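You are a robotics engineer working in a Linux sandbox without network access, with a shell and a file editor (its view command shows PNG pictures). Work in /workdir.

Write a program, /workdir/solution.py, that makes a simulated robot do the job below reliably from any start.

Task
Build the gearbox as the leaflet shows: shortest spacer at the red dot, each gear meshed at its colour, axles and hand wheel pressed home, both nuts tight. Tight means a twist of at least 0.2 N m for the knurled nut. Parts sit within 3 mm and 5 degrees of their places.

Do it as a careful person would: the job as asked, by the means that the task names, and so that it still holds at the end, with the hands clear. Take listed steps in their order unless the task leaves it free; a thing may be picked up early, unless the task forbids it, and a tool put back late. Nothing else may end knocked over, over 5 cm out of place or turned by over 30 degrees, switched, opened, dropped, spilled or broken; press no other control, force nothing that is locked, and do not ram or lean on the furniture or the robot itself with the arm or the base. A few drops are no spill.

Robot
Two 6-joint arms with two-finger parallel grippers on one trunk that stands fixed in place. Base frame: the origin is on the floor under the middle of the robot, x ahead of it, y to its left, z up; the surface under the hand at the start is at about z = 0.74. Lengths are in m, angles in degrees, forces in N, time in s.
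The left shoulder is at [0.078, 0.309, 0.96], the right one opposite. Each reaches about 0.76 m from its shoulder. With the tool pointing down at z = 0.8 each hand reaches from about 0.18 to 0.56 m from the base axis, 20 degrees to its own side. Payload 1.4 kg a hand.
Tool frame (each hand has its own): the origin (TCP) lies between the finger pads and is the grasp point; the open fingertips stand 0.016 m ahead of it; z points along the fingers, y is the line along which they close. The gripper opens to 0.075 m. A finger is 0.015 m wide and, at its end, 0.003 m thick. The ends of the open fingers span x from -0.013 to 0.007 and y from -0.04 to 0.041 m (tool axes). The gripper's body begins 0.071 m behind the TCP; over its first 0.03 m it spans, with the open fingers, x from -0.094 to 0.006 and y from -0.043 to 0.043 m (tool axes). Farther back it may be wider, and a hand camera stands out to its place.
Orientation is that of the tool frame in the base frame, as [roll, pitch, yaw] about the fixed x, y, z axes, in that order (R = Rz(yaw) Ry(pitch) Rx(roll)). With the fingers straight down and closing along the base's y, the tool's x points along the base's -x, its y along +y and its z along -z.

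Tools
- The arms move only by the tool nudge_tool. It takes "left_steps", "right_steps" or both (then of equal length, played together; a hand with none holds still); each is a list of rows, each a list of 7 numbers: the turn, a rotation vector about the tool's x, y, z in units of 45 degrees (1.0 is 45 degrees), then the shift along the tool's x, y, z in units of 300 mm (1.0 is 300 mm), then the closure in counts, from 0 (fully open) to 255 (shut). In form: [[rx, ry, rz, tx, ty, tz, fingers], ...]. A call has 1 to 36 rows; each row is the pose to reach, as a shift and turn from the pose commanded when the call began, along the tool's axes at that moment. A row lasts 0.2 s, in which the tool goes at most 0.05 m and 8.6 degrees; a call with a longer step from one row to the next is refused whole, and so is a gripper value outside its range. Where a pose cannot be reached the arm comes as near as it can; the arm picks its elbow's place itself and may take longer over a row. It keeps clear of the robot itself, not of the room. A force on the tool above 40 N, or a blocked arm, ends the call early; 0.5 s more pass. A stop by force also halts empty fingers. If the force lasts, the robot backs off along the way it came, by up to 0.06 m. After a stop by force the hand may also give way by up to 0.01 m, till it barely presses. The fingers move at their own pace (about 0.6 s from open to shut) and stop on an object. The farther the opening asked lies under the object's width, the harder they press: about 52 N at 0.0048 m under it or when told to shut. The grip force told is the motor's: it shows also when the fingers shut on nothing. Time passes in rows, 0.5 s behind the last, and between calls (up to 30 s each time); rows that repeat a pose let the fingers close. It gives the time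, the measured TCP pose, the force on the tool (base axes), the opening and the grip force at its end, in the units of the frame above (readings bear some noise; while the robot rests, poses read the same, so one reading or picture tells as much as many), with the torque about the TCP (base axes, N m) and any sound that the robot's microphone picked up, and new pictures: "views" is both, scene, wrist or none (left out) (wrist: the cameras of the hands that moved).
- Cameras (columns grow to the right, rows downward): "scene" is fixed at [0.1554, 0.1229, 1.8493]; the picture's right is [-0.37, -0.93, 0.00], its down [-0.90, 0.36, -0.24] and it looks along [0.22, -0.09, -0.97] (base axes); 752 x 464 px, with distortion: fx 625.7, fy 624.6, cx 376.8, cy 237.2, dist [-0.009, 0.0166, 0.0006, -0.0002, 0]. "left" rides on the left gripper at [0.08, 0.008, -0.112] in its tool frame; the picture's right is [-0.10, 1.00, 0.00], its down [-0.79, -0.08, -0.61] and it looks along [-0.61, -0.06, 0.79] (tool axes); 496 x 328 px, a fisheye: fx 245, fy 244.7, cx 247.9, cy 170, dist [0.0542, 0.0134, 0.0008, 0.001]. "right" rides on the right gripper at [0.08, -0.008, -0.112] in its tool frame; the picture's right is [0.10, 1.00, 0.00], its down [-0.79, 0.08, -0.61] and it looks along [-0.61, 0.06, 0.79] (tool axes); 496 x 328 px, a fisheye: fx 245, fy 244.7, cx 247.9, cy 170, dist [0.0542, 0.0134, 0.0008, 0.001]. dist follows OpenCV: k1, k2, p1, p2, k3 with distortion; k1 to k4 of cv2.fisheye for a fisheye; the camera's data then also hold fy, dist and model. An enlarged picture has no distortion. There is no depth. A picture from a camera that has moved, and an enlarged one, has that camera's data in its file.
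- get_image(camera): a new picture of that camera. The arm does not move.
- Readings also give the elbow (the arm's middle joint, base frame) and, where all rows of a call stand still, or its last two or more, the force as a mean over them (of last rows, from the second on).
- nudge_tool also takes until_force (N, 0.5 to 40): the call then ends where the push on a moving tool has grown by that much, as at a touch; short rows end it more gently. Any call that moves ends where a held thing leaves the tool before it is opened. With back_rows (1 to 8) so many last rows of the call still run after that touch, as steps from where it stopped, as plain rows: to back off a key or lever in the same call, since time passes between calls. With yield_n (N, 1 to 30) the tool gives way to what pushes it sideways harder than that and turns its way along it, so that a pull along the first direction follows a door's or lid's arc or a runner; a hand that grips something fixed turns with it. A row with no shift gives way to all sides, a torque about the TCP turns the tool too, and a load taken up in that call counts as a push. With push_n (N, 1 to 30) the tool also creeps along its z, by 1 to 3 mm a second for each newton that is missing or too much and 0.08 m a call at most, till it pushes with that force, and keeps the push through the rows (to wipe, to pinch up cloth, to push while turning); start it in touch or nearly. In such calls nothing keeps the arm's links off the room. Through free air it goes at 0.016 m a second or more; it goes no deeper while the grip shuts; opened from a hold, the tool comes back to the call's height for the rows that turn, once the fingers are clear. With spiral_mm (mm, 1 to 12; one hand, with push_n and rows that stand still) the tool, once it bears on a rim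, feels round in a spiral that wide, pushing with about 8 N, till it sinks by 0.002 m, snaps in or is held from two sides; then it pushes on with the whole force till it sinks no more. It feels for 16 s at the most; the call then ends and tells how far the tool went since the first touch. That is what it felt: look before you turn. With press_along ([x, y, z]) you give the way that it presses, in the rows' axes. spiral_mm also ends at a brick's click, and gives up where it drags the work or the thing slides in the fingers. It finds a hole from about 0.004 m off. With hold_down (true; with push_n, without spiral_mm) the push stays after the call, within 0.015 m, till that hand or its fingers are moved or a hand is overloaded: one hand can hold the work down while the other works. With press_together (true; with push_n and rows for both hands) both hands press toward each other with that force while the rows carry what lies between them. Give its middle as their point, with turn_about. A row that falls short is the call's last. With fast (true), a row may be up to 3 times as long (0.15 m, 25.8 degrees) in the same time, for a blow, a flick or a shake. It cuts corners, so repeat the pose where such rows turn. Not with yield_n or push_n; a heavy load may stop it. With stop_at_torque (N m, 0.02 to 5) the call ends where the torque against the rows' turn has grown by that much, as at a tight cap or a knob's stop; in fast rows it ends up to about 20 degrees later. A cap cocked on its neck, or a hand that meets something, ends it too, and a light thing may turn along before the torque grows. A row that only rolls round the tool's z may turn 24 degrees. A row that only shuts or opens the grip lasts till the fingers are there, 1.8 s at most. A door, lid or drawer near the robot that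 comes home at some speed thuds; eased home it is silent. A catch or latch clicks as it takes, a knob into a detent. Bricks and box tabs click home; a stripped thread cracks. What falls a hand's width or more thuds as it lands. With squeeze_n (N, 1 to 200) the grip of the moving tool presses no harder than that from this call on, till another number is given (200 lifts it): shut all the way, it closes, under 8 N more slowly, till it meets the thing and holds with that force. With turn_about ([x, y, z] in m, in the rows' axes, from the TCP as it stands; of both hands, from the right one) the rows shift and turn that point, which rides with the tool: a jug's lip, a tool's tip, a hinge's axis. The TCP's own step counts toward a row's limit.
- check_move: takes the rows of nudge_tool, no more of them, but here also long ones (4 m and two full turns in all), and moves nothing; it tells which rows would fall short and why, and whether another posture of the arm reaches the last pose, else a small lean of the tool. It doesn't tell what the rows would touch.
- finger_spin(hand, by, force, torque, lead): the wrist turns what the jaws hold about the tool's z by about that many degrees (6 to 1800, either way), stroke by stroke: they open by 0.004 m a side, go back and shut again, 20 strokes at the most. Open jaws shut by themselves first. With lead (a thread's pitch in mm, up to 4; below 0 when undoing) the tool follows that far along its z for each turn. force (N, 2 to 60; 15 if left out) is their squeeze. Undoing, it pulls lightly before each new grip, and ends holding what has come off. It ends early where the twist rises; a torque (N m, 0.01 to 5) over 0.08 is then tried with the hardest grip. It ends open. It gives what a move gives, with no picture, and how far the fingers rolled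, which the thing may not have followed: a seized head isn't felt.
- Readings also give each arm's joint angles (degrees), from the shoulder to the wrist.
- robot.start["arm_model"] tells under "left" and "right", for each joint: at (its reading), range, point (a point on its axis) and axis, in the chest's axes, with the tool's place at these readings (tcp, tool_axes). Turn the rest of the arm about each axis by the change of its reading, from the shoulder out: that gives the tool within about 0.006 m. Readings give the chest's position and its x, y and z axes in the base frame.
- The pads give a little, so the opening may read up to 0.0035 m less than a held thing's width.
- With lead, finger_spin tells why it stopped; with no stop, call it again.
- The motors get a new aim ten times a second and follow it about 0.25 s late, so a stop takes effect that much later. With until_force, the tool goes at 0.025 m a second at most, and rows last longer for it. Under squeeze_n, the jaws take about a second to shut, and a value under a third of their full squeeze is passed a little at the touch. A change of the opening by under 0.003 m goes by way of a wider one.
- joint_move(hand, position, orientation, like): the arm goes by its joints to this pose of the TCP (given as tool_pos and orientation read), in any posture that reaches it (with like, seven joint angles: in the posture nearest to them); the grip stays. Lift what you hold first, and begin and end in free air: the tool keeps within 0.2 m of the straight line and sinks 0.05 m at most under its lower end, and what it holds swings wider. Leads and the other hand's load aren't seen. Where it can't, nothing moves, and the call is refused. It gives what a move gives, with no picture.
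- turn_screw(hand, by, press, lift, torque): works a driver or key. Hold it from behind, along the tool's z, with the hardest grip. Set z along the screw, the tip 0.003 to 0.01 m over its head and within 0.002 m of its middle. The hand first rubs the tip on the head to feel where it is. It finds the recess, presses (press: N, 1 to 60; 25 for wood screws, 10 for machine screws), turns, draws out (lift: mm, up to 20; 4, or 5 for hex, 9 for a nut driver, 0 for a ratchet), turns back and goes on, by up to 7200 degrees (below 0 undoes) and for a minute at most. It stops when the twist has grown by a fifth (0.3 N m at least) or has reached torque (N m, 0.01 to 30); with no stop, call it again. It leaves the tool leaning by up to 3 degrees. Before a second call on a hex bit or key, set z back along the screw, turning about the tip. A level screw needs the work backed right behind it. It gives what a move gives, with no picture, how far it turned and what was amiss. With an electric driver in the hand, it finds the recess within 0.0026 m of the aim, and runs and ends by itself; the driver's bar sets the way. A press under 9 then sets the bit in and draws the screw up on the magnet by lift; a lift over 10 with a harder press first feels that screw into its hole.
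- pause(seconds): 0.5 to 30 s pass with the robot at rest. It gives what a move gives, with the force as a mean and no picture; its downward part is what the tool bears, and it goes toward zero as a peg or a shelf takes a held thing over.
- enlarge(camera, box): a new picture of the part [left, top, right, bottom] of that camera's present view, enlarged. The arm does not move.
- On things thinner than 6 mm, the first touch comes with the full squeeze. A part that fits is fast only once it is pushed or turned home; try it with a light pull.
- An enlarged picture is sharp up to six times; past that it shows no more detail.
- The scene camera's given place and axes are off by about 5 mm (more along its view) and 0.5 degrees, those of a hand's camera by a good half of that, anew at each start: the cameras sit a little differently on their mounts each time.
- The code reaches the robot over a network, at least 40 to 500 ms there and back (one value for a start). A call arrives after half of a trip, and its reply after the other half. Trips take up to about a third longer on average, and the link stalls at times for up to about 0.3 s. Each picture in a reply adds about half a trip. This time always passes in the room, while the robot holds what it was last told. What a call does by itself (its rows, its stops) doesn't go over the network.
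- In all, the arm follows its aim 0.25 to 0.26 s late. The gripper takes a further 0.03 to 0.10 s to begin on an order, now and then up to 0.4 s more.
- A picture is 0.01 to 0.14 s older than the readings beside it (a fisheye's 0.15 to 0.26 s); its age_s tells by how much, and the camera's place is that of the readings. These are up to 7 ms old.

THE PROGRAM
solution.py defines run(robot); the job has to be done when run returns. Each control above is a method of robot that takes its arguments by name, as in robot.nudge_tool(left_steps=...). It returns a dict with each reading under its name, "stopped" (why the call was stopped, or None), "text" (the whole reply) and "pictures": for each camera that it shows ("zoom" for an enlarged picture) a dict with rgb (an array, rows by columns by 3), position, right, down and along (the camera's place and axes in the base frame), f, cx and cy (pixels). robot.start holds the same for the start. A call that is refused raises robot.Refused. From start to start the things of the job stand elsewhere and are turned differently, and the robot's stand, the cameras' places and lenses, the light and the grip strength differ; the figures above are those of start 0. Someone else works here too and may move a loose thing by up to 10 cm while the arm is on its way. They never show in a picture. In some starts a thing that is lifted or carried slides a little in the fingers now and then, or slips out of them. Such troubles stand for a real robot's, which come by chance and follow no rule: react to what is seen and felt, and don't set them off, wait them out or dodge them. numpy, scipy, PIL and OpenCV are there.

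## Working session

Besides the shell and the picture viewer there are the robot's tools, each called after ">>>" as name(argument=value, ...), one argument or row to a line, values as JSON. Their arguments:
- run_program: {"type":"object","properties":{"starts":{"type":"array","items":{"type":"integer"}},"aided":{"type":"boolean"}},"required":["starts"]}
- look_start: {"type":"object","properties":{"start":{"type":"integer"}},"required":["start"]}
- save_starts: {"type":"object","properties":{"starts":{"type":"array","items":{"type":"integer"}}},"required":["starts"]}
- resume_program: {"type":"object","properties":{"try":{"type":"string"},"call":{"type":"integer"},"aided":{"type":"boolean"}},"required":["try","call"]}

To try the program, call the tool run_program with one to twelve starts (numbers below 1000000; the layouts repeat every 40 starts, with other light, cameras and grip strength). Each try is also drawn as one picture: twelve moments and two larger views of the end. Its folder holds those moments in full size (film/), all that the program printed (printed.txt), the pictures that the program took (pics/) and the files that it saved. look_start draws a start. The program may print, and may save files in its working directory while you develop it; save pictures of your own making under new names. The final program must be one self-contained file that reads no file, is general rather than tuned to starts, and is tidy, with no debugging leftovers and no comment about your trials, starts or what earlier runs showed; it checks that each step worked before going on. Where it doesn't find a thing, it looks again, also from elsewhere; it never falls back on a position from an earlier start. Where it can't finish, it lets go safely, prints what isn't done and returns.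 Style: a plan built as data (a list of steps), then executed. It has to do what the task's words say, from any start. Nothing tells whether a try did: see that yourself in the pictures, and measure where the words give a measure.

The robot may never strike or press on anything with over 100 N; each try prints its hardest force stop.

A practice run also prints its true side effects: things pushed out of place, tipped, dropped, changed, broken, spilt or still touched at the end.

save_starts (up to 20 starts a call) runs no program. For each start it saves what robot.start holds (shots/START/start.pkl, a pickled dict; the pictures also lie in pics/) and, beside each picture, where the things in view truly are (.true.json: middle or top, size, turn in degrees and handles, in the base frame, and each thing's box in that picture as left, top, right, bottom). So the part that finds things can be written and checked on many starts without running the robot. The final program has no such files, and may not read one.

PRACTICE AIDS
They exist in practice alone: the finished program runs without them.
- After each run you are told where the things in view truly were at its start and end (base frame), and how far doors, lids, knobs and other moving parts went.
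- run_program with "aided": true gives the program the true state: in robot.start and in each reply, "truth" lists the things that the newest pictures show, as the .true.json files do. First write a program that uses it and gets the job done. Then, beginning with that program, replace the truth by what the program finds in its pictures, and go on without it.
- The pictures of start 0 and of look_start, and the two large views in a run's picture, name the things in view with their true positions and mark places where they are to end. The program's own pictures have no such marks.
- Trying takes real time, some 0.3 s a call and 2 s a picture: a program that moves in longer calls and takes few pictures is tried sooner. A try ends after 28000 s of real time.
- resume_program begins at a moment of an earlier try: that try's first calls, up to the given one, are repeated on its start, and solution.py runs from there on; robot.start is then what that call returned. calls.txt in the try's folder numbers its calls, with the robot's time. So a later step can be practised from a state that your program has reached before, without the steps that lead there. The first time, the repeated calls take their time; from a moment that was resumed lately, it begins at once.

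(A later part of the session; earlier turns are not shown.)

>>> run_program(
  starts=[32,33,34,35,36,37,38,39,253,260,262,263],
)

```text
start 32: the program ran to its end; ended at 1494 s after 738 calls; force stops 0; side effects: none; picture: runs/038_start32/film.png
truly, at the start (base frame, m): gearbox base middle [0.409, 0.024, 0.792], turned 22.0 degrees; shortest spacer middle [0.409, 0.221, 0.75], turned 23.0 degrees; red gearbox gear middle [0.343, -0.284, 0.755], turned -90.0 degrees; short spacer middle [0.44, 0.419, 0.752], turned -23.0 degrees; blue gearbox gear middle [0.418, -0.364, 0.755], turned -90.0 degrees; long spacer middle [0.417, 0.169, 0.762], turned -179.0 degrees; green gearbox gear middle [0.342, -0.204, 0.755], turned -90.0 degrees; longest spacer middle [0.408, 0.299, 0.768], turned -93.0 degrees; orange gearbox gear middle [0.418, -0.279, 0.761], turned -90.0 degrees; gearbox pillar middle [0.254, -0.227, 0.771], turned -29.0 degrees; gearbox pillar middle [0.595, -0.272, 0.771], turned 64.0 degrees; gearbox bridge middle [0.322, 0.278, 0.759], turned -93.0 degrees; steel axle middle [0.481, 0.35, 0.788], turned -93.0 degrees; steel axle middle [0.478, 0.296, 0.788], turned -93.0 degrees; steel axle middle [0.475, 0.241, 0.788], turned -93.0 degrees; steel axle middle [0.473, 0.186, 0.788], turned -93.0 degrees
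truly, at the end (base frame, m): gearbox base middle [0.41, 0.024, 0.792], turned 22.0 degrees; shortest spacer middle [0.353, 0.002, 0.768], turned -16.0 degrees; red gearbox gear middle [0.353, 0.002, 0.785], turned -56.0 degrees; short spacer middle [0.391, 0.017, 0.774], turned -122.0 degrees; blue gearbox gear middle [0.391, 0.017, 0.797], turned -58.0 degrees; long spacer middle [0.428, 0.032, 0.78], turned 102.0 degrees; green gearbox gear middle [0.428, 0.032, 0.809], turned -177.0 degrees; longest spacer middle [0.466, 0.048, 0.786], turned -20.0 degrees; orange gearbox gear middle [0.466, 0.048, 0.827], turned -18.0 degrees; gearbox pillar middle [0.309, -0.016, 0.793], turned -18.0 degrees; gearbox pillar middle [0.509, 0.065, 0.793], turned 115.0 degrees; gearbox bridge middle [0.41, 0.025, 0.827], turned 22.0 degrees; steel axle middle [0.428, 0.032, 0.79], turned -142.0 degrees; steel axle middle [0.354, 0.002, 0.79], turned -132.0 degrees; steel axle middle [0.391, 0.017, 0.79], turned -123.0 degrees; steel axle middle [0.466, 0.048, 0.79], turned -122.0 degrees
The gearbox is built.

start 33: the program ran to its end; ended at 1161 s after 484 calls; force stops 0; side effects: none; picture: runs/038_start33/film.png
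truly, at the start (base frame, m): gearbox base middle [0.51, -0.016, 0.792], turned 164.0 degrees; shortest spacer middle [0.485, 0.201, 0.75], turned 82.0 degrees; red gearbox gear middle [0.446, -0.337, 0.755], turned -90.0 degrees; short spacer middle [0.476, 0.392, 0.752], turned -137.0 degrees; blue gearbox gear middle [0.521, -0.417, 0.755], turned -90.0 degrees; long spacer middle [0.561, 0.159, 0.762], turned 179.0 degrees; green gearbox gear middle [0.449, -0.142, 0.751], turned 69.0 degrees; longest spacer middle [0.549, 0.228, 0.768], turned 75.0 degrees; orange gearbox gear middle [0.521, -0.332, 0.761], turned -90.0 degrees; gearbox pillar middle [0.655, -0.504, 0.771], turned 129.0 degrees; gearbox pillar middle [0.379, -0.167, 0.771], turned -101.0 degrees; gearbox bridge middle [0.431, 0.221, 0.759], turned -88.0 degrees; steel axle middle [0.583, 0.305, 0.788], turned -88.0 degrees; steel axle middle [0.585, 0.25, 0.788], turned -88.0 degrees; steel axle middle [0.586, 0.195, 0.788], turned -88.0 degrees; steel axle middle [0.588, 0.14, 0.788], turned -88.0 degrees
truly, at the end (base frame, m): gearbox base middle [0.51, -0.016, 0.792], turned 164.0 degrees; shortest spacer middle [0.485, 0.201, 0.75], turned 82.0 degrees; red gearbox gear middle [0.446, -0.337, 0.755], turned -90.0 degrees; short spacer middle [0.476, 0.392, 0.752], turned -137.0 degrees; blue gearbox gear middle [0.521, -0.417, 0.755], turned -90.0 degrees; long spacer middle [0.561, 0.159, 0.762], turned 179.0 degrees; green gearbox gear middle [0.449, -0.142, 0.751], turned 69.0 degrees; longest spacer middle [0.549, 0.228, 0.768], turned 75.0 degrees; orange gearbox gear middle [0.521, -0.332, 0.761], turned -90.0 degrees; gearbox pillar middle [0.655, -0.504, 0.771], turned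 129.0 degrees; gearbox pillar middle [0.379, -0.167, 0.771], turned -101.0 degrees; gearbox bridge middle [0.431, 0.221, 0.759], turned -88.0 degrees; steel axle middle [0.568, -0.033, 0.79], turned -118.0 degrees; steel axle middle [0.49, -0.01, 0.79], turned -118.0 degrees; steel axle middle [0.529, -0.022, 0.79], turned -109.0 degrees; steel axle middle [0.452, 0.0, 0.79], turned -89.0 degrees
Looking again, since the 12 mm spacer is not where it was.
Looking again, since the 12 mm spacer is not where it was.
Looking again, since the 12 mm spacer is not where it was.
Looking again, since the 12 mm spacer is not where it was.
Looking again, since the 12 mm spacer is not where it was.
Stopped, since the 12 mm spacer is not where it was. Not done: 12 mm spacer, 24 mm spacer, 36 mm spacer, 48 mm spacer, red gear, blue gear, green gear, orange gear, pillar, pillar, bridge, nut, nut, hand wheel

start 34: the program ran to its end; ended at 1764 s after 873 calls; force stops 0; side effects: none; picture: runs/038_start34/film.png
truly, at the start (base frame, m): gearbox base middle [0.462, -0.04, 0.792], turned -83.0 degrees; shortest spacer middle [0.338, 0.204, 0.75], turned -171.0 degrees; red gearbox gear middle [0.294, -0.318, 0.755], turned -87.0 degrees; short spacer middle [0.353, 0.312, 0.756], turned 123.0 degrees; blue gearbox gear middle [0.373, -0.394, 0.755], turned -87.0 degrees; long spacer middle [0.356, 0.084, 0.746], turned 143.0 degrees; green gearbox gear middle [0.295, -0.226, 0.755], turned -32.0 degrees; longest spacer middle [0.403, 0.281, 0.768], turned -8.0 degrees; orange gearbox gear middle [0.369, -0.31, 0.761], turned -87.0 degrees; gearbox pillar middle [0.26, -0.017, 0.771], turned 144.0 degrees; gearbox pillar middle [0.407, -0.476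, 0.771], turned 50.0 degrees; gearbox bridge middle [0.301, 0.236, 0.759], turned -91.0 degrees; steel axle middle [0.458, 0.312, 0.788], turned -91.0 degrees; steel axle middle [0.456, 0.257, 0.788], turned -91.0 degrees; steel axle middle [0.455, 0.202, 0.788], turned -91.0 degrees; steel axle middle [0.454, 0.147, 0.788], turned -91.0 degrees
truly, at the end (base frame, m): gearbox base middle [0.463, -0.04, 0.792], turned -83.0 degrees; shortest spacer middle [0.456, 0.02, 0.768], turned 127.0 degrees; red gearbox gear middle [0.456, 0.02, 0.785], turned 33.0 degrees; short spacer middle [0.461, -0.02, 0.774], turned 50.0 degrees; blue gearbox gear middle [0.461, -0.019, 0.797], turned -160.0 degrees; long spacer middle [0.465, -0.06, 0.78], turned 127.0 degrees; green gearbox gear middle [0.465, -0.06, 0.809], turned -128.0 degrees; longest spacer middle [0.469, -0.1, 0.786], turned -64.0 degrees; orange gearbox gear middle [0.47, -0.099, 0.827], turned -142.0 degrees; gearbox pillar middle [0.45, 0.068, 0.793], turned 73.0 degrees; gearbox pillar middle [0.475, -0.147, 0.793], turned -11.0 degrees; gearbox bridge middle [0.462, -0.04, 0.827], turned -83.0 degrees; steel axle middle [0.461, -0.02, 0.79], turned -152.0 degrees; steel axle middle [0.456, 0.02, 0.79], turned -132.0 degrees; steel axle middle [0.465, -0.06, 0.79], turned -142.0 degrees; steel axle middle [0.47, -0.099, 0.79], turned -72.0 degrees
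Looking again, since no 36 mm spacer is to be seen.
Looking again, since no 36 mm spacer is to be seen.
The gearbox is built.

start 35: the program ran to its end; ended at 1840 s after 883 calls; force stops 0; side effects: none; picture: runs/038_start35/film.png
truly, at the start (base frame, m): gearbox base middle [0.524, 0.036, 0.792], turned -11.0 degrees; shortest spacer middle [0.474, 0.274, 0.75], turned -132.0 degrees; red gearbox gear middle [0.47, -0.307, 0.755], turned -89.0 degrees; short spacer middle [0.457, 0.479, 0.752], turned 104.0 degrees; blue gearbox gear middle [0.546, -0.386, 0.755], turned -89.0 degrees; long spacer middle [0.502, 0.227, 0.762], turned 156.0 degrees; green gearbox gear middle [0.442, -0.092, 0.751], turned -60.0 degrees; longest spacer middle [0.537, 0.348, 0.768], turned 20.0 degrees; orange gearbox gear middle [0.545, -0.301, 0.761], turned -89.0 degrees; gearbox pillar middle [0.371, -0.261, 0.771], turned 30.0 degrees; gearbox pillar middle [0.385, -0.366, 0.771], turned 71.0 degrees; gearbox bridge middle [0.415, 0.288, 0.759], turned -90.0 degrees; steel axle middle [0.57, 0.367, 0.788], turned -90.0 degrees; steel axle middle [0.57, 0.312, 0.788], turned -90.0 degrees; steel axle middle [0.569, 0.257, 0.788], turned -90.0 degrees; steel axle middle [0.569, 0.202, 0.788], turned -90.0 degrees
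truly, at the end (base frame, m): gearbox base middle [0.526, 0.037, 0.792], turned -10.0 degrees; red gearbox gear middle [0.466, 0.048, 0.785], turned -54.0 degrees; short spacer middle [0.506, 0.04, 0.774], turned -7.0 degrees; blue gearbox gear middle [0.506, 0.041, 0.797], turned -30.0 degrees; long spacer middle [0.545, 0.034, 0.78], turned 96.0 degrees; green gearbox gear middle [0.546, 0.034, 0.809], turned -38.0 degrees; longest spacer middle [0.586, 0.027, 0.786], turned -53.0 degrees; orange gearbox gear middle [0.587, 0.028, 0.827], turned -76.0 degrees; gearbox pillar middle [0.632, 0.019, 0.793], turned 71.0 degrees; gearbox pillar middle [0.419, 0.056, 0.793], turned 120.0 degrees; gearbox bridge middle [0.527, 0.038, 0.827], turned -10.0 degrees; steel axle middle [0.466, 0.048, 0.79], turned -130.0 degrees; steel axle middle [0.586, 0.027, 0.79], turned -119.0 degrees; steel axle middle [0.546, 0.034, 0.79], turned -99.0 degrees; steel axle middle [0.506, 0.041, 0.79], turned -110.0 degrees; knurled nut middle [0.419, 0.056, 0.836], turned 160.0 degrees
Looking again, since the orange gear is not where it was.
The gearbox is built.

start 36: the program ran to its end; ended at 2605 s after 1421 calls; force stops 0; side effects: none; picture: runs/038_start36/film.png
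truly, at the start (base frame, m): gearbox base middle [0.545, -0.061, 0.792], turned -97.0 degrees; shortest spacer middle [0.521, 0.227, 0.75], turned 67.0 degrees; red gearbox gear middle [0.439, -0.306, 0.755], turned 25.0 degrees; short spacer middle [0.484, 0.36, 0.756], turned 151.0 degrees; blue gearbox gear middle [0.535, -0.428, 0.755], turned -21.0 degrees; long spacer middle [0.529, 0.095, 0.758], turned -20.0 degrees; green gearbox gear middle [0.425, -0.12, 0.751], turned -110.0 degrees; longest spacer middle [0.532, 0.294, 0.768], turned -34.0 degrees; orange gearbox gear middle [0.521, -0.332, 0.761], turned -90.0 degrees; gearbox pillar middle [0.722, -0.425, 0.771], turned -9.0 degrees; gearbox pillar middle [0.501, -0.251, 0.775], turned 91.0 degrees; gearbox bridge middle [0.416, 0.25, 0.759], turned -89.0 degrees; steel axle middle [0.569, 0.333, 0.788], turned -89.0 degrees; steel axle middle [0.57, 0.278, 0.788], turned -89.0 degrees; steel axle middle [0.571, 0.223, 0.788], turned -89.0 degrees; steel axle middle [0.572, 0.168, 0.788], turned -89.0 degrees
truly, at the end (base frame, m): gearbox base middle [0.546, -0.026, 0.792], turned -96.0 degrees; red gearbox gear middle [0.552, 0.034, 0.785], turned 36.0 degrees; short spacer middle [0.548, -0.007, 0.774], turned 145.0 degrees; blue gearbox gear middle [0.547, -0.007, 0.797], turned -14.0 degrees; long spacer middle [0.544, -0.047, 0.78], turned -44.0 degrees; green gearbox gear middle [0.544, -0.046, 0.809], turned -115.0 degrees; longest spacer middle [0.54, -0.086, 0.786], turned -51.0 degrees; orange gearbox gear middle [0.541, -0.086, 0.827], turned -74.0 degrees; gearbox pillar middle [0.535, -0.134, 0.793], turned 57.0 degrees; gearbox pillar middle [0.556, 0.08, 0.793], turned 121.0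 degrees; gearbox bridge middle [0.422, 0.253, 0.759], turned -90.0 degrees; steel axle middle [0.548, -0.006, 0.79], turned -118.0 degrees; steel axle middle [0.552, 0.034, 0.79], turned -107.0 degrees; steel axle middle [0.544, -0.047, 0.79], turned -98.0 degrees; knurled nut middle [0.551, -0.247, 0.75], turned -125.0 degrees; knurled nut middle [0.602, -0.262, 0.75], turned -15.0 degrees
Looking again, since the bridge is not where it was.
Looking again, since the base plate is not to be seen where it was.
Looking again, since the base plate is not to be seen where it was.
Looking again, since the bridge does not go on.
Looking again, since the bridge does not go on.
Stopped, since the bridge does not go on. Not done: bridge, nut, nut, hand wheel

start 37: the program ran to its end; ended at 2372 s after 946 calls; force stops 0; side effects: none; picture: runs/038_start37/film.png
truly, at the start (base frame, m): gearbox base middle [0.363, 0.038, 0.792], turned 175.0 degrees; shortest spacer middle [0.354, 0.322, 0.75], turned -91.0 degrees; red gearbox gear middle [0.296, -0.237, 0.755], turned -90.0 degrees; short spacer middle [0.395, 0.443, 0.756], turned -44.0 degrees; blue gearbox gear middle [0.371, -0.317, 0.755], turned -90.0 degrees; long spacer middle [0.437, 0.2, 0.758], turned 122.0 degrees; green gearbox gear middle [0.296, -0.157, 0.755], turned -90.0 degrees; longest spacer middle [0.349, 0.35, 0.768], turned -105.0 degrees; orange gearbox gear middle [0.371, -0.232, 0.761], turned -90.0 degrees; gearbox pillar middle [0.303, -0.394, 0.771], turned 95.0 degrees; gearbox pillar middle [0.474, -0.098, 0.771], turned -71.0 degrees; gearbox bridge middle [0.269, 0.353, 0.759], turned -91.0 degrees; steel axle middle [0.425, 0.431, 0.788], turned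 -91.0 degrees; steel axle middle [0.425, 0.376, 0.788], turned -91.0 degrees; steel axle middle [0.424, 0.321, 0.788], turned -91.0 degrees; steel axle middle [0.423, 0.266, 0.788], turned -91.0 degrees
truly, at the end (base frame, m): gearbox base middle [0.363, 0.038, 0.792], turned 175.0 degrees; red gearbox gear middle [0.423, 0.032, 0.785], turned -105.0 degrees; short spacer middle [0.383, 0.036, 0.774], turned -124.0 degrees; blue gearbox gear middle [0.383, 0.036, 0.797], turned -79.0 degrees; long spacer middle [0.343, 0.04, 0.78], turned 101.0 degrees; green gearbox gear middle [0.344, 0.04, 0.809], turned -52.0 degrees; longest spacer middle [0.303, 0.044, 0.786], turned -174.0 degrees; orange gearbox gear middle [0.303, 0.044, 0.827], turned -49.0 degrees; gearbox pillar middle [0.256, 0.048, 0.793], turned -106.0 degrees; gearbox pillar middle [0.471, 0.028, 0.793], turned -62.0 degrees; gearbox bridge middle [0.364, 0.037, 0.827], turned 174.0 degrees; steel axle middle [0.423, 0.032, 0.79], turned -151.0 degrees; steel axle middle [0.383, 0.036, 0.79], turned -151.0 degrees; steel axle middle [0.343, 0.04, 0.79], turned -151.0 degrees; knurled nut middle [0.471, 0.028, 0.836], turned -3.0 degrees; knurled nut middle [0.256, 0.048, 0.836], turned -173.0 degrees
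Looking again, since the blue gear is not where it was.
Looking again, since the arm met something on its way.
Looking again, since the fingers do not get round the hand wheel.
Looking again, since the robot refused a call (row 1 steps farther than a row can; nothing moved).
Looking again, since the arm met something on its way.
The gearbox is built.

start 38: the program ran to its end; ended at 2197 s after 1027 calls; force stops 0; side effects: none; picture: runs/038_start38/film.png
truly, at the start (base frame, m): gearbox base middle [0.366, 0.182, 0.792], turned 179.0 degrees; shortest spacer middle [0.399, 0.361, 0.75], turned -1.0 degrees; red gearbox gear middle [0.296, -0.187, 0.755], turned -90.0 degrees; short spacer middle [0.35, 0.549, 0.752], turned 4.0 degrees; blue gearbox gear middle [0.371, -0.267, 0.755], turned -90.0 degrees; long spacer middle [0.421, 0.274, 0.762], turned -117.0 degrees; green gearbox gear middle [0.216, -0.062, 0.751], turned 41.0 degrees; longest spacer middle [0.381, 0.443, 0.768], turned 57.0 degrees; orange gearbox gear middle [0.388, -0.186, 0.761], turned 101.0 degrees; gearbox pillar middle [0.287, 0.023, 0.771], turned 102.0 degrees; gearbox pillar middle [0.377, -0.398, 0.771], turned 62.0 degrees; gearbox bridge middle [0.287, 0.382, 0.759], turned -88.0 degrees; steel axle middle [0.44, 0.467, 0.788], turned -88.0 degrees; steel axle middle [0.442, 0.412, 0.788], turned -88.0 degrees; steel axle middle [0.443, 0.357, 0.788], turned -88.0 degrees; steel axle middle [0.445, 0.302, 0.788], turned -88.0 degrees
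truly, at the end (base frame, m): gearbox base middle [0.366, 0.183, 0.792], turned 179.0 degrees; red gearbox gear middle [0.427, 0.181, 0.785], turned -36.0 degrees; short spacer middle [0.386, 0.183, 0.774], turned -115.0 degrees; blue gearbox gear middle [0.387, 0.183, 0.797], turned -25.0 degrees; long spacer middle [0.346, 0.183, 0.78], turned -137.0 degrees; green gearbox gear middle [0.346, 0.183, 0.809], turned 99.0 degrees; longest spacer middle [0.306, 0.184, 0.786], turned 36.0 degrees; orange gearbox gear middle [0.306, 0.184, 0.827], turned 149.0 degrees; gearbox pillar middle [0.474, 0.18, 0.793], turned 133.0 degrees; gearbox pillar middle [0.258, 0.184, 0.793], turned 112.0 degrees; gearbox bridge middle [0.366, 0.183, 0.827], turned 179.0 degrees; steel axle middle [0.427, 0.182, 0.79], turned -128.0 degrees; steel axle middle [0.346, 0.183, 0.79], turned -118.0 degrees; steel axle middle [0.386, 0.182, 0.79], turned -108.0 degrees; knurled nut middle [0.474, 0.181, 0.836], turned 124.0 degrees; knurled nut middle [0.258, 0.185, 0.836], turned 91.0 degrees
Looking again, since the green gear is not where it was.
Looking again, since the green gear is not where it was.
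Looking again, since the fingers do not get round the hand wheel.
Looking again, since the fingers do not get round the hand wheel.
Looking again, since the robot refused a call (row 1 steps farther than a row can; nothing moved).
Looking again, since the robot refused a call (row 1 steps farther than a row can; nothing moved).
Looking again, since the robot refused a call (row 1 steps farther than a row can; nothing moved).
Stopped, since the robot refused a call (row 1 steps farther than a row can; nothing moved). Not done: hand wheel

start 39: the program ran to its end; ended at 958 s after 411 calls; force stops 0; side effects: gearbox gear2 on the floor; gearbox spacer3 on the floor; gearbox tray a on the floor; picture: runs/038_start39/film.png
truly, at the start (base frame, m): gearbox base middle [0.436, 0.058, 0.792], turned -88.0 degrees; shortest spacer middle [0.522, 0.285, 0.75], turned 101.0 degrees; red gearbox gear middle [0.366, -0.264, 0.755], turned -79.0 degrees; short spacer middle [0.473, 0.459, 0.757], turned -45.0 degrees; blue gearbox gear middle [0.452, -0.35, 0.755], turned -85.0 degrees; long spacer middle [0.52, 0.247, 0.762], turned -142.0 degrees; green gearbox gear middle [0.329, -0.07, 0.751], turned -166.0 degrees; longest spacer middle [0.432, 0.339, 0.768], turned -162.0 degrees; orange gearbox gear middle [0.444, -0.265, 0.761], turned -85.0 degrees; gearbox pillar middle [0.611, -0.285, 0.771], turned -62.0 degrees; gearbox pillar middle [0.653, -0.396, 0.771], turned -34.0 degrees; gearbox bridge middle [0.393, 0.336, 0.759], turned -90.0 degrees; steel axle middle [0.548, 0.416, 0.788], turned -90.0 degrees; steel axle middle [0.548, 0.361, 0.788], turned -90.0 degrees; steel axle middle [0.548, 0.306, 0.788], turned -90.0 degrees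; steel axle middle [0.548, 0.251, 0.788], turned -90.0 degrees
truly, at the end (base frame, m): gearbox base middle [0.299, -0.102, 0.79], turned -49.0 degrees; shortest spacer middle [0.26, -0.057, 0.765], turned 76.0 degrees; red gearbox gear middle [0.361, -0.331, 0.755], turned -72.0 degrees; short spacer middle [-0.023, 0.413, 0.017], turned 151.0 degrees; blue gearbox gear middle [0.457, -0.406, 0.755], turned -78.0 degrees; long spacer middle [0.477, 0.04, 0.746], turned 156.0 degrees; green gearbox gear middle [0.276, -0.178, 0.011], turned -33.0 degrees; longest spacer middle [0.202, 0.278, 0.006], turned -61.0 degrees; orange gearbox gear middle [0.439, -0.323, 0.761], turned -78.0 degrees; gearbox pillar middle [0.611, -0.285, 0.771], turned -62.0 degrees; gearbox pillar middle [0.653, -0.396, 0.771], turned -34.0 degrees; gearbox bridge middle [0.135, 0.146, 0.063], turned -19.0 degrees; steel axle middle [0.339, -0.149, 0.79], turned -102.0 degrees; steel axle middle [0.259, -0.058, 0.787], turned -81.0 degrees; steel axle middle [0.312, -0.118, 0.789], turned -82.0 degrees; steel axle middle [0.285, -0.088, 0.788], turned -81.0 degrees
Looking again, since the base plate is not to be seen where it was.
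Looking again, since the 24 mm spacer slipped out of the fingers.
Looking again, since the 24 mm spacer is not in the fingers.
Looking again, since no hand gets at the 24 mm spacer.
Looking again, since no hand gets at the 24 mm spacer.
Stopped, since no hand gets at the 24 mm spacer. Not done: 24 mm spacer, 36 mm spacer, 48 mm spacer, red gear, blue gear, green gear, orange gear, pillar, pillar, bridge, nut, nut, hand wheel

start 253: the program ran to its end; ended at 1572 s after 789 calls; force stops 0; side effects: none; picture: runs/038_start253/film.png
truly, at the start (base frame, m): gearbox base middle [0.423, 0.133, 0.792], turned 167.0 degrees; shortest spacer middle [0.476, 0.39, 0.75], turned -24.0 degrees; red gearbox gear middle [0.373, -0.134, 0.755], turned -7.0 degrees; short spacer middle [0.443, 0.597, 0.752], turned -139.0 degrees; blue gearbox gear middle [0.463, -0.208, 0.755], turned -89.0 degrees; long spacer middle [0.502, 0.32, 0.762], turned 51.0 degrees; green gearbox gear middle [0.386, -0.049, 0.755], turned -89.0 degrees; longest spacer middle [0.507, 0.447, 0.768], turned -112.0 degrees; orange gearbox gear middle [0.462, -0.124, 0.761], turned -89.0 degrees; gearbox pillar middle [0.505, 0.26, 0.771], turned -177.0 degrees; gearbox pillar middle [0.658, -0.286, 0.771], turned 130.0 degrees; gearbox bridge middle [0.393, 0.44, 0.759], turned -92.0 degrees; steel axle middle [0.551, 0.513, 0.788], turned -92.0 degrees; steel axle middle [0.549, 0.458, 0.788], turned -92.0 degrees; steel axle middle [0.546, 0.403, 0.788], turned -92.0 degrees; steel axle middle [0.544, 0.348, 0.788], turned -92.0 degrees
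truly, at the end (base frame, m): gearbox base middle [0.424, 0.134, 0.792], turned 167.0 degrees; shortest spacer middle [0.482, 0.12, 0.768], turned 137.0 degrees; red gearbox gear middle [0.483, 0.12, 0.785], turned 22.0 degrees; short spacer middle [0.443, 0.13, 0.774], turned -29.0 degrees; blue gearbox gear middle [0.444, 0.129, 0.797], turned -28.0 degrees; long spacer middle [0.404, 0.138, 0.78], turned -29.0 degrees; green gearbox gear middle [0.404, 0.138, 0.809], turned 20.0 degrees; longest spacer middle [0.365, 0.147, 0.786], turned -137.0 degrees; orange gearbox gear middle [0.366, 0.147, 0.827], turned -53.0 degrees; gearbox pillar middle [0.53, 0.11, 0.793], turned 173.0 degrees; gearbox pillar middle [0.318, 0.157, 0.793], turned 140.0 degrees; gearbox bridge middle [0.424, 0.133, 0.827], turned 167.0 degrees; steel axle middle [0.365, 0.147, 0.79], turned -145.0 degrees; steel axle middle [0.443, 0.129, 0.79], turned -143.0 degrees; steel axle middle [0.483, 0.12, 0.79], turned -122.0 degrees; steel axle middle [0.404, 0.138, 0.79], turned -123.0 degrees
The gearbox is built.

start 260: the program ran to its end; ended at 1567 s after 767 calls; force stops 0; side effects: none; picture: runs/038_start260/film.png
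truly, at the start (base frame, m): gearbox base middle [0.412, -0.018, 0.792], turned -132.0 degrees; shortest spacer middle [0.406, 0.24, 0.75], turned -86.0 degrees; red gearbox gear middle [0.335, -0.3, 0.755], turned -90.0 degrees; short spacer middle [0.413, 0.363, 0.756], turned -84.0 degrees; blue gearbox gear middle [0.422, -0.391, 0.755], turned 37.0 degrees; long spacer middle [0.376, 0.217, 0.762], turned -102.0 degrees; green gearbox gear middle [0.32, -0.209, 0.755], turned -166.0 degrees; longest spacer middle [0.426, 0.305, 0.768], turned 133.0 degrees; orange gearbox gear middle [0.41, -0.295, 0.761], turned -90.0 degrees; gearbox pillar middle [0.559, -0.19, 0.771], turned -124.0 degrees; gearbox pillar middle [0.304, -0.462, 0.771], turned 171.0 degrees; gearbox bridge middle [0.319, 0.264, 0.759], turned -86.0 degrees; steel axle middle [0.468, 0.355, 0.788], turned -86.0 degrees; steel axle middle [0.472, 0.3, 0.788], turned -86.0 degrees; steel axle middle [0.475, 0.245, 0.788], turned -86.0 degrees; steel axle middle [0.479, 0.19, 0.788], turned -86.0 degrees
truly, at the end (base frame, m): gearbox base middle [0.412, -0.018, 0.792], turned -132.0 degrees; red gearbox gear middle [0.452, 0.027, 0.785], turned -62.0 degrees; blue gearbox gear middle [0.425, -0.002, 0.797], turned 83.0 degrees; long spacer middle [0.399, -0.033, 0.78], turned -131.0 degrees; green gearbox gear middle [0.398, -0.033, 0.809], turned -121.0 degrees; longest spacer middle [0.371, -0.063, 0.786], turned 83.0 degrees; orange gearbox gear middle [0.372, -0.063, 0.827], turned -60.0 degrees; gearbox pillar middle [0.483, 0.063, 0.793], turned -90.0 degrees; gearbox pillar middle [0.34, -0.098, 0.793], turned -109.0 degrees; gearbox bridge middle [0.412, -0.019, 0.827], turned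 -132.0 degrees; steel axle middle [0.425, -0.003, 0.79], turned -126.0 degrees; steel axle middle [0.452, 0.027, 0.79], turned -115.0 degrees; steel axle middle [0.398, -0.033, 0.79], turned -116.0 degrees; knurled nut middle [0.484, 0.063, 0.836], turned -103.0 degrees; knurled nut middle [0.34, -0.098, 0.836], turned 168.0 degrees; hand wheel middle [0.372, -0.063, 0.842], turned 10.0 degrees
Looking again, since the nut is not where it was.
The gearbox is built.

start 262: the program ran to its end; ended at 1572 s after 771 calls; force stops 0; side effects: none; picture: runs/038_start262/film.png
truly, at the start (base frame, m): gearbox base middle [0.442, 0.102, 0.792], turned -95.0 degrees; shortest spacer middle [0.435, 0.353, 0.75], turned -87.0 degrees; red gearbox gear middle [0.358, -0.179, 0.755], turned -88.0 degrees; short spacer middle [0.375, 0.555, 0.752], turned 17.0 degrees; blue gearbox gear middle [0.397, -0.359, 0.751], turned -178.0 degrees; long spacer middle [0.406, 0.283, 0.762], turned 36.0 degrees; green gearbox gear middle [0.355, -0.099, 0.755], turned -88.0 degrees; longest spacer middle [0.435, 0.386, 0.768], turned -14.0 degrees; orange gearbox gear middle [0.504, -0.224, 0.761], turned 130.0 degrees; gearbox pillar middle [0.42, -0.261, 0.775], turned -84.0 degrees; gearbox pillar middle [0.588, -0.139, 0.771], turned 2.0 degrees; gearbox bridge middle [0.349, 0.379, 0.759], turned -87.0 degrees; steel axle middle [0.5, 0.466, 0.788], turned -87.0 degrees; steel axle middle [0.503, 0.411, 0.788], turned -87.0 degrees; steel axle middle [0.505, 0.356, 0.788], turned -87.0 degrees; steel axle middle [0.508, 0.301, 0.788], turned -87.0 degrees
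truly, at the end (base frame, m): gearbox base middle [0.442, 0.102, 0.792], turned -95.0 degrees; red gearbox gear middle [0.448, 0.161, 0.785], turned -125.0 degrees; short spacer middle [0.444, 0.122, 0.774], turned -33.0 degrees; blue gearbox gear middle [0.444, 0.122, 0.797], turned -96.0 degrees; long spacer middle [0.44, 0.081, 0.78], turned 46.0 degrees; green gearbox gear middle [0.441, 0.082, 0.809], turned -132.0 degrees; longest spacer middle [0.437, 0.041, 0.786], turned -108.0 degrees; orange gearbox gear middle [0.438, 0.042, 0.827], turned 179.0 degrees; gearbox pillar middle [0.453, 0.209, 0.793], turned -33.0 degrees; gearbox pillar middle [0.432, -0.005, 0.793], turned 53.0 degrees; gearbox bridge middle [0.443, 0.102, 0.827], turned -95.0 degrees; steel axle middle [0.448, 0.162, 0.79], turned -126.0 degrees; steel axle middle [0.437, 0.042, 0.79], turned -127.0 degrees; steel axle middle [0.44, 0.081, 0.79], turned -127.0 degrees; steel axle middle [0.444, 0.122, 0.79], turned -117.0 degrees; knurled nut middle [0.453, 0.209, 0.836], turned 139.0 degrees
Looking again, since the blue gear is not where it was.
The gearbox is built.

start 263: the program ran to its end; ended at 1784 s after 764 calls; force stops 0; side effects: none; picture: runs/038_start263/film.png
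truly, at the start (base frame, m): gearbox base middle [0.431, 0.039, 0.792], turned 8.0 degrees; shortest spacer middle [0.424, 0.233, 0.75], turned 172.0 degrees; red gearbox gear middle [0.396, -0.287, 0.755], turned -90.0 degrees; short spacer middle [0.475, 0.448, 0.752], turned -99.0 degrees; blue gearbox gear middle [0.471, -0.367, 0.755], turned -90.0 degrees; long spacer middle [0.479, 0.17, 0.762], turned 16.0 degrees; green gearbox gear middle [0.429, -0.078, 0.751], turned -177.0 degrees; longest spacer middle [0.524, 0.295, 0.768], turned -75.0 degrees; orange gearbox gear middle [0.471, -0.282, 0.761], turned -90.0 degrees; gearbox pillar middle [0.668, -0.456, 0.771], turned -118.0 degrees; gearbox pillar middle [0.318, -0.322, 0.771], turned 100.0 degrees; gearbox bridge middle [0.39, 0.274, 0.759], turned -99.0 degrees; steel axle middle [0.555, 0.328, 0.788], turned -99.0 degrees; steel axle middle [0.547, 0.274, 0.788], turned -99.0 degrees; steel axle middle [0.538, 0.22, 0.788], turned -99.0 degrees; steel axle middle [0.529, 0.165, 0.788], turned -99.0 degrees
truly, at the end (base frame, m): gearbox base middle [0.432, 0.039, 0.792], turned 8.0 degrees; shortest spacer middle [0.372, 0.03, 0.768], turned 112.0 degrees; red gearbox gear middle [0.372, 0.03, 0.785], turned -96.0 degrees; short spacer middle [0.412, 0.037, 0.774], turned 173.0 degrees; blue gearbox gear middle [0.412, 0.036, 0.797], turned -61.0 degrees; long spacer middle [0.452, 0.042, 0.78], turned 106.0 degrees; green gearbox gear middle [0.452, 0.042, 0.809], turned -180.0 degrees; longest spacer middle [0.492, 0.048, 0.786], turned -83.0 degrees; orange gearbox gear middle [0.493, 0.049, 0.827], turned -52.0 degrees; gearbox pillar middle [0.539, 0.054, 0.793], turned -65.0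 degrees; gearbox pillar middle [0.325, 0.024, 0.793], turned 160.0 degrees; gearbox bridge middle [0.432, 0.04, 0.827], turned 8.0 degrees; steel axle middle [0.492, 0.048, 0.79], turned -119.0 degrees; steel axle middle [0.372, 0.031, 0.79], turned -129.0 degrees; steel axle middle [0.412, 0.036, 0.79], turned -109.0 degrees; steel axle middle [0.452, 0.042, 0.79], turned -109.0 degrees
The gearbox is built.
```

```bash
cd /workdir && ls runs | tail -20 && wc -l src/*.py && cat runs/038_start39/printed.txt && ls runs/038_start39 && ls runs/038_start39/pics | wc -l
```

```text
037_start211
037_start213
037_start215
037_start217
037_start64
037_start65
037_start67
037_start71
038_start253
038_start260
038_start262
038_start263
038_start32
038_start33
038_start34
038_start35
038_start36
038_start37
038_start38
038_start39
   180 src/10_base.py
   260 src/20_arm.py
   268 src/30_vision.py
   183 src/40_shapes.py
    72 src/45_parts.py
    79 src/50_calib.py
   154 src/60_bench.py
   212 src/65_search.py
   284 src/70_room.py
   168 src/75_hands.py
   163 src/77_stray.py
   294 src/80_mount.py
    89 src/85_screw.py
   236 src/90_job.py
  2642 total
Looking again, since the base plate is not to be seen where it was.
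Looking again, since the 24 mm spacer slipped out of the fingers.
Looking again, since the 24 mm spacer is not in the fingers.
Looking again, since no hand gets at the 24 mm spacer.
Looking again, since no hand gets at the 24 mm spacer.
Stopped, since no hand gets at the 24 mm spacer. Not done: 24 mm spacer, 36 mm spacer, 48 mm spacer, red gear, blue gear, green gear, orange gear, pillar, pillar, bridge, nut, nut, hand wheel
calls.txt
film
film.png
pics
printed.txt
solution.py
356
```

>>> save_starts(
  starts=[33,36,37,38,39,34],
)

```text
shots/33: start.pkl, pics/000_scene.true.json, pics/000_right.true.json, pics/000_left.true.json
shots/36: start.pkl, pics/000_scene.true.json, pics/000_right.true.json, pics/000_left.true.json
shots/37: start.pkl, pics/000_scene.true.json, pics/000_right.true.json, pics/000_left.true.json
shots/38: start.pkl, pics/000_scene.true.json, pics/000_right.true.json, pics/000_left.true.json
shots/39: start.pkl, pics/000_scene.true.json, pics/000_right.true.json, pics/000_left.true.json
shots/34: start.pkl, pics/000_scene.true.json, pics/000_right.true.json, pics/000_left.true.json
```

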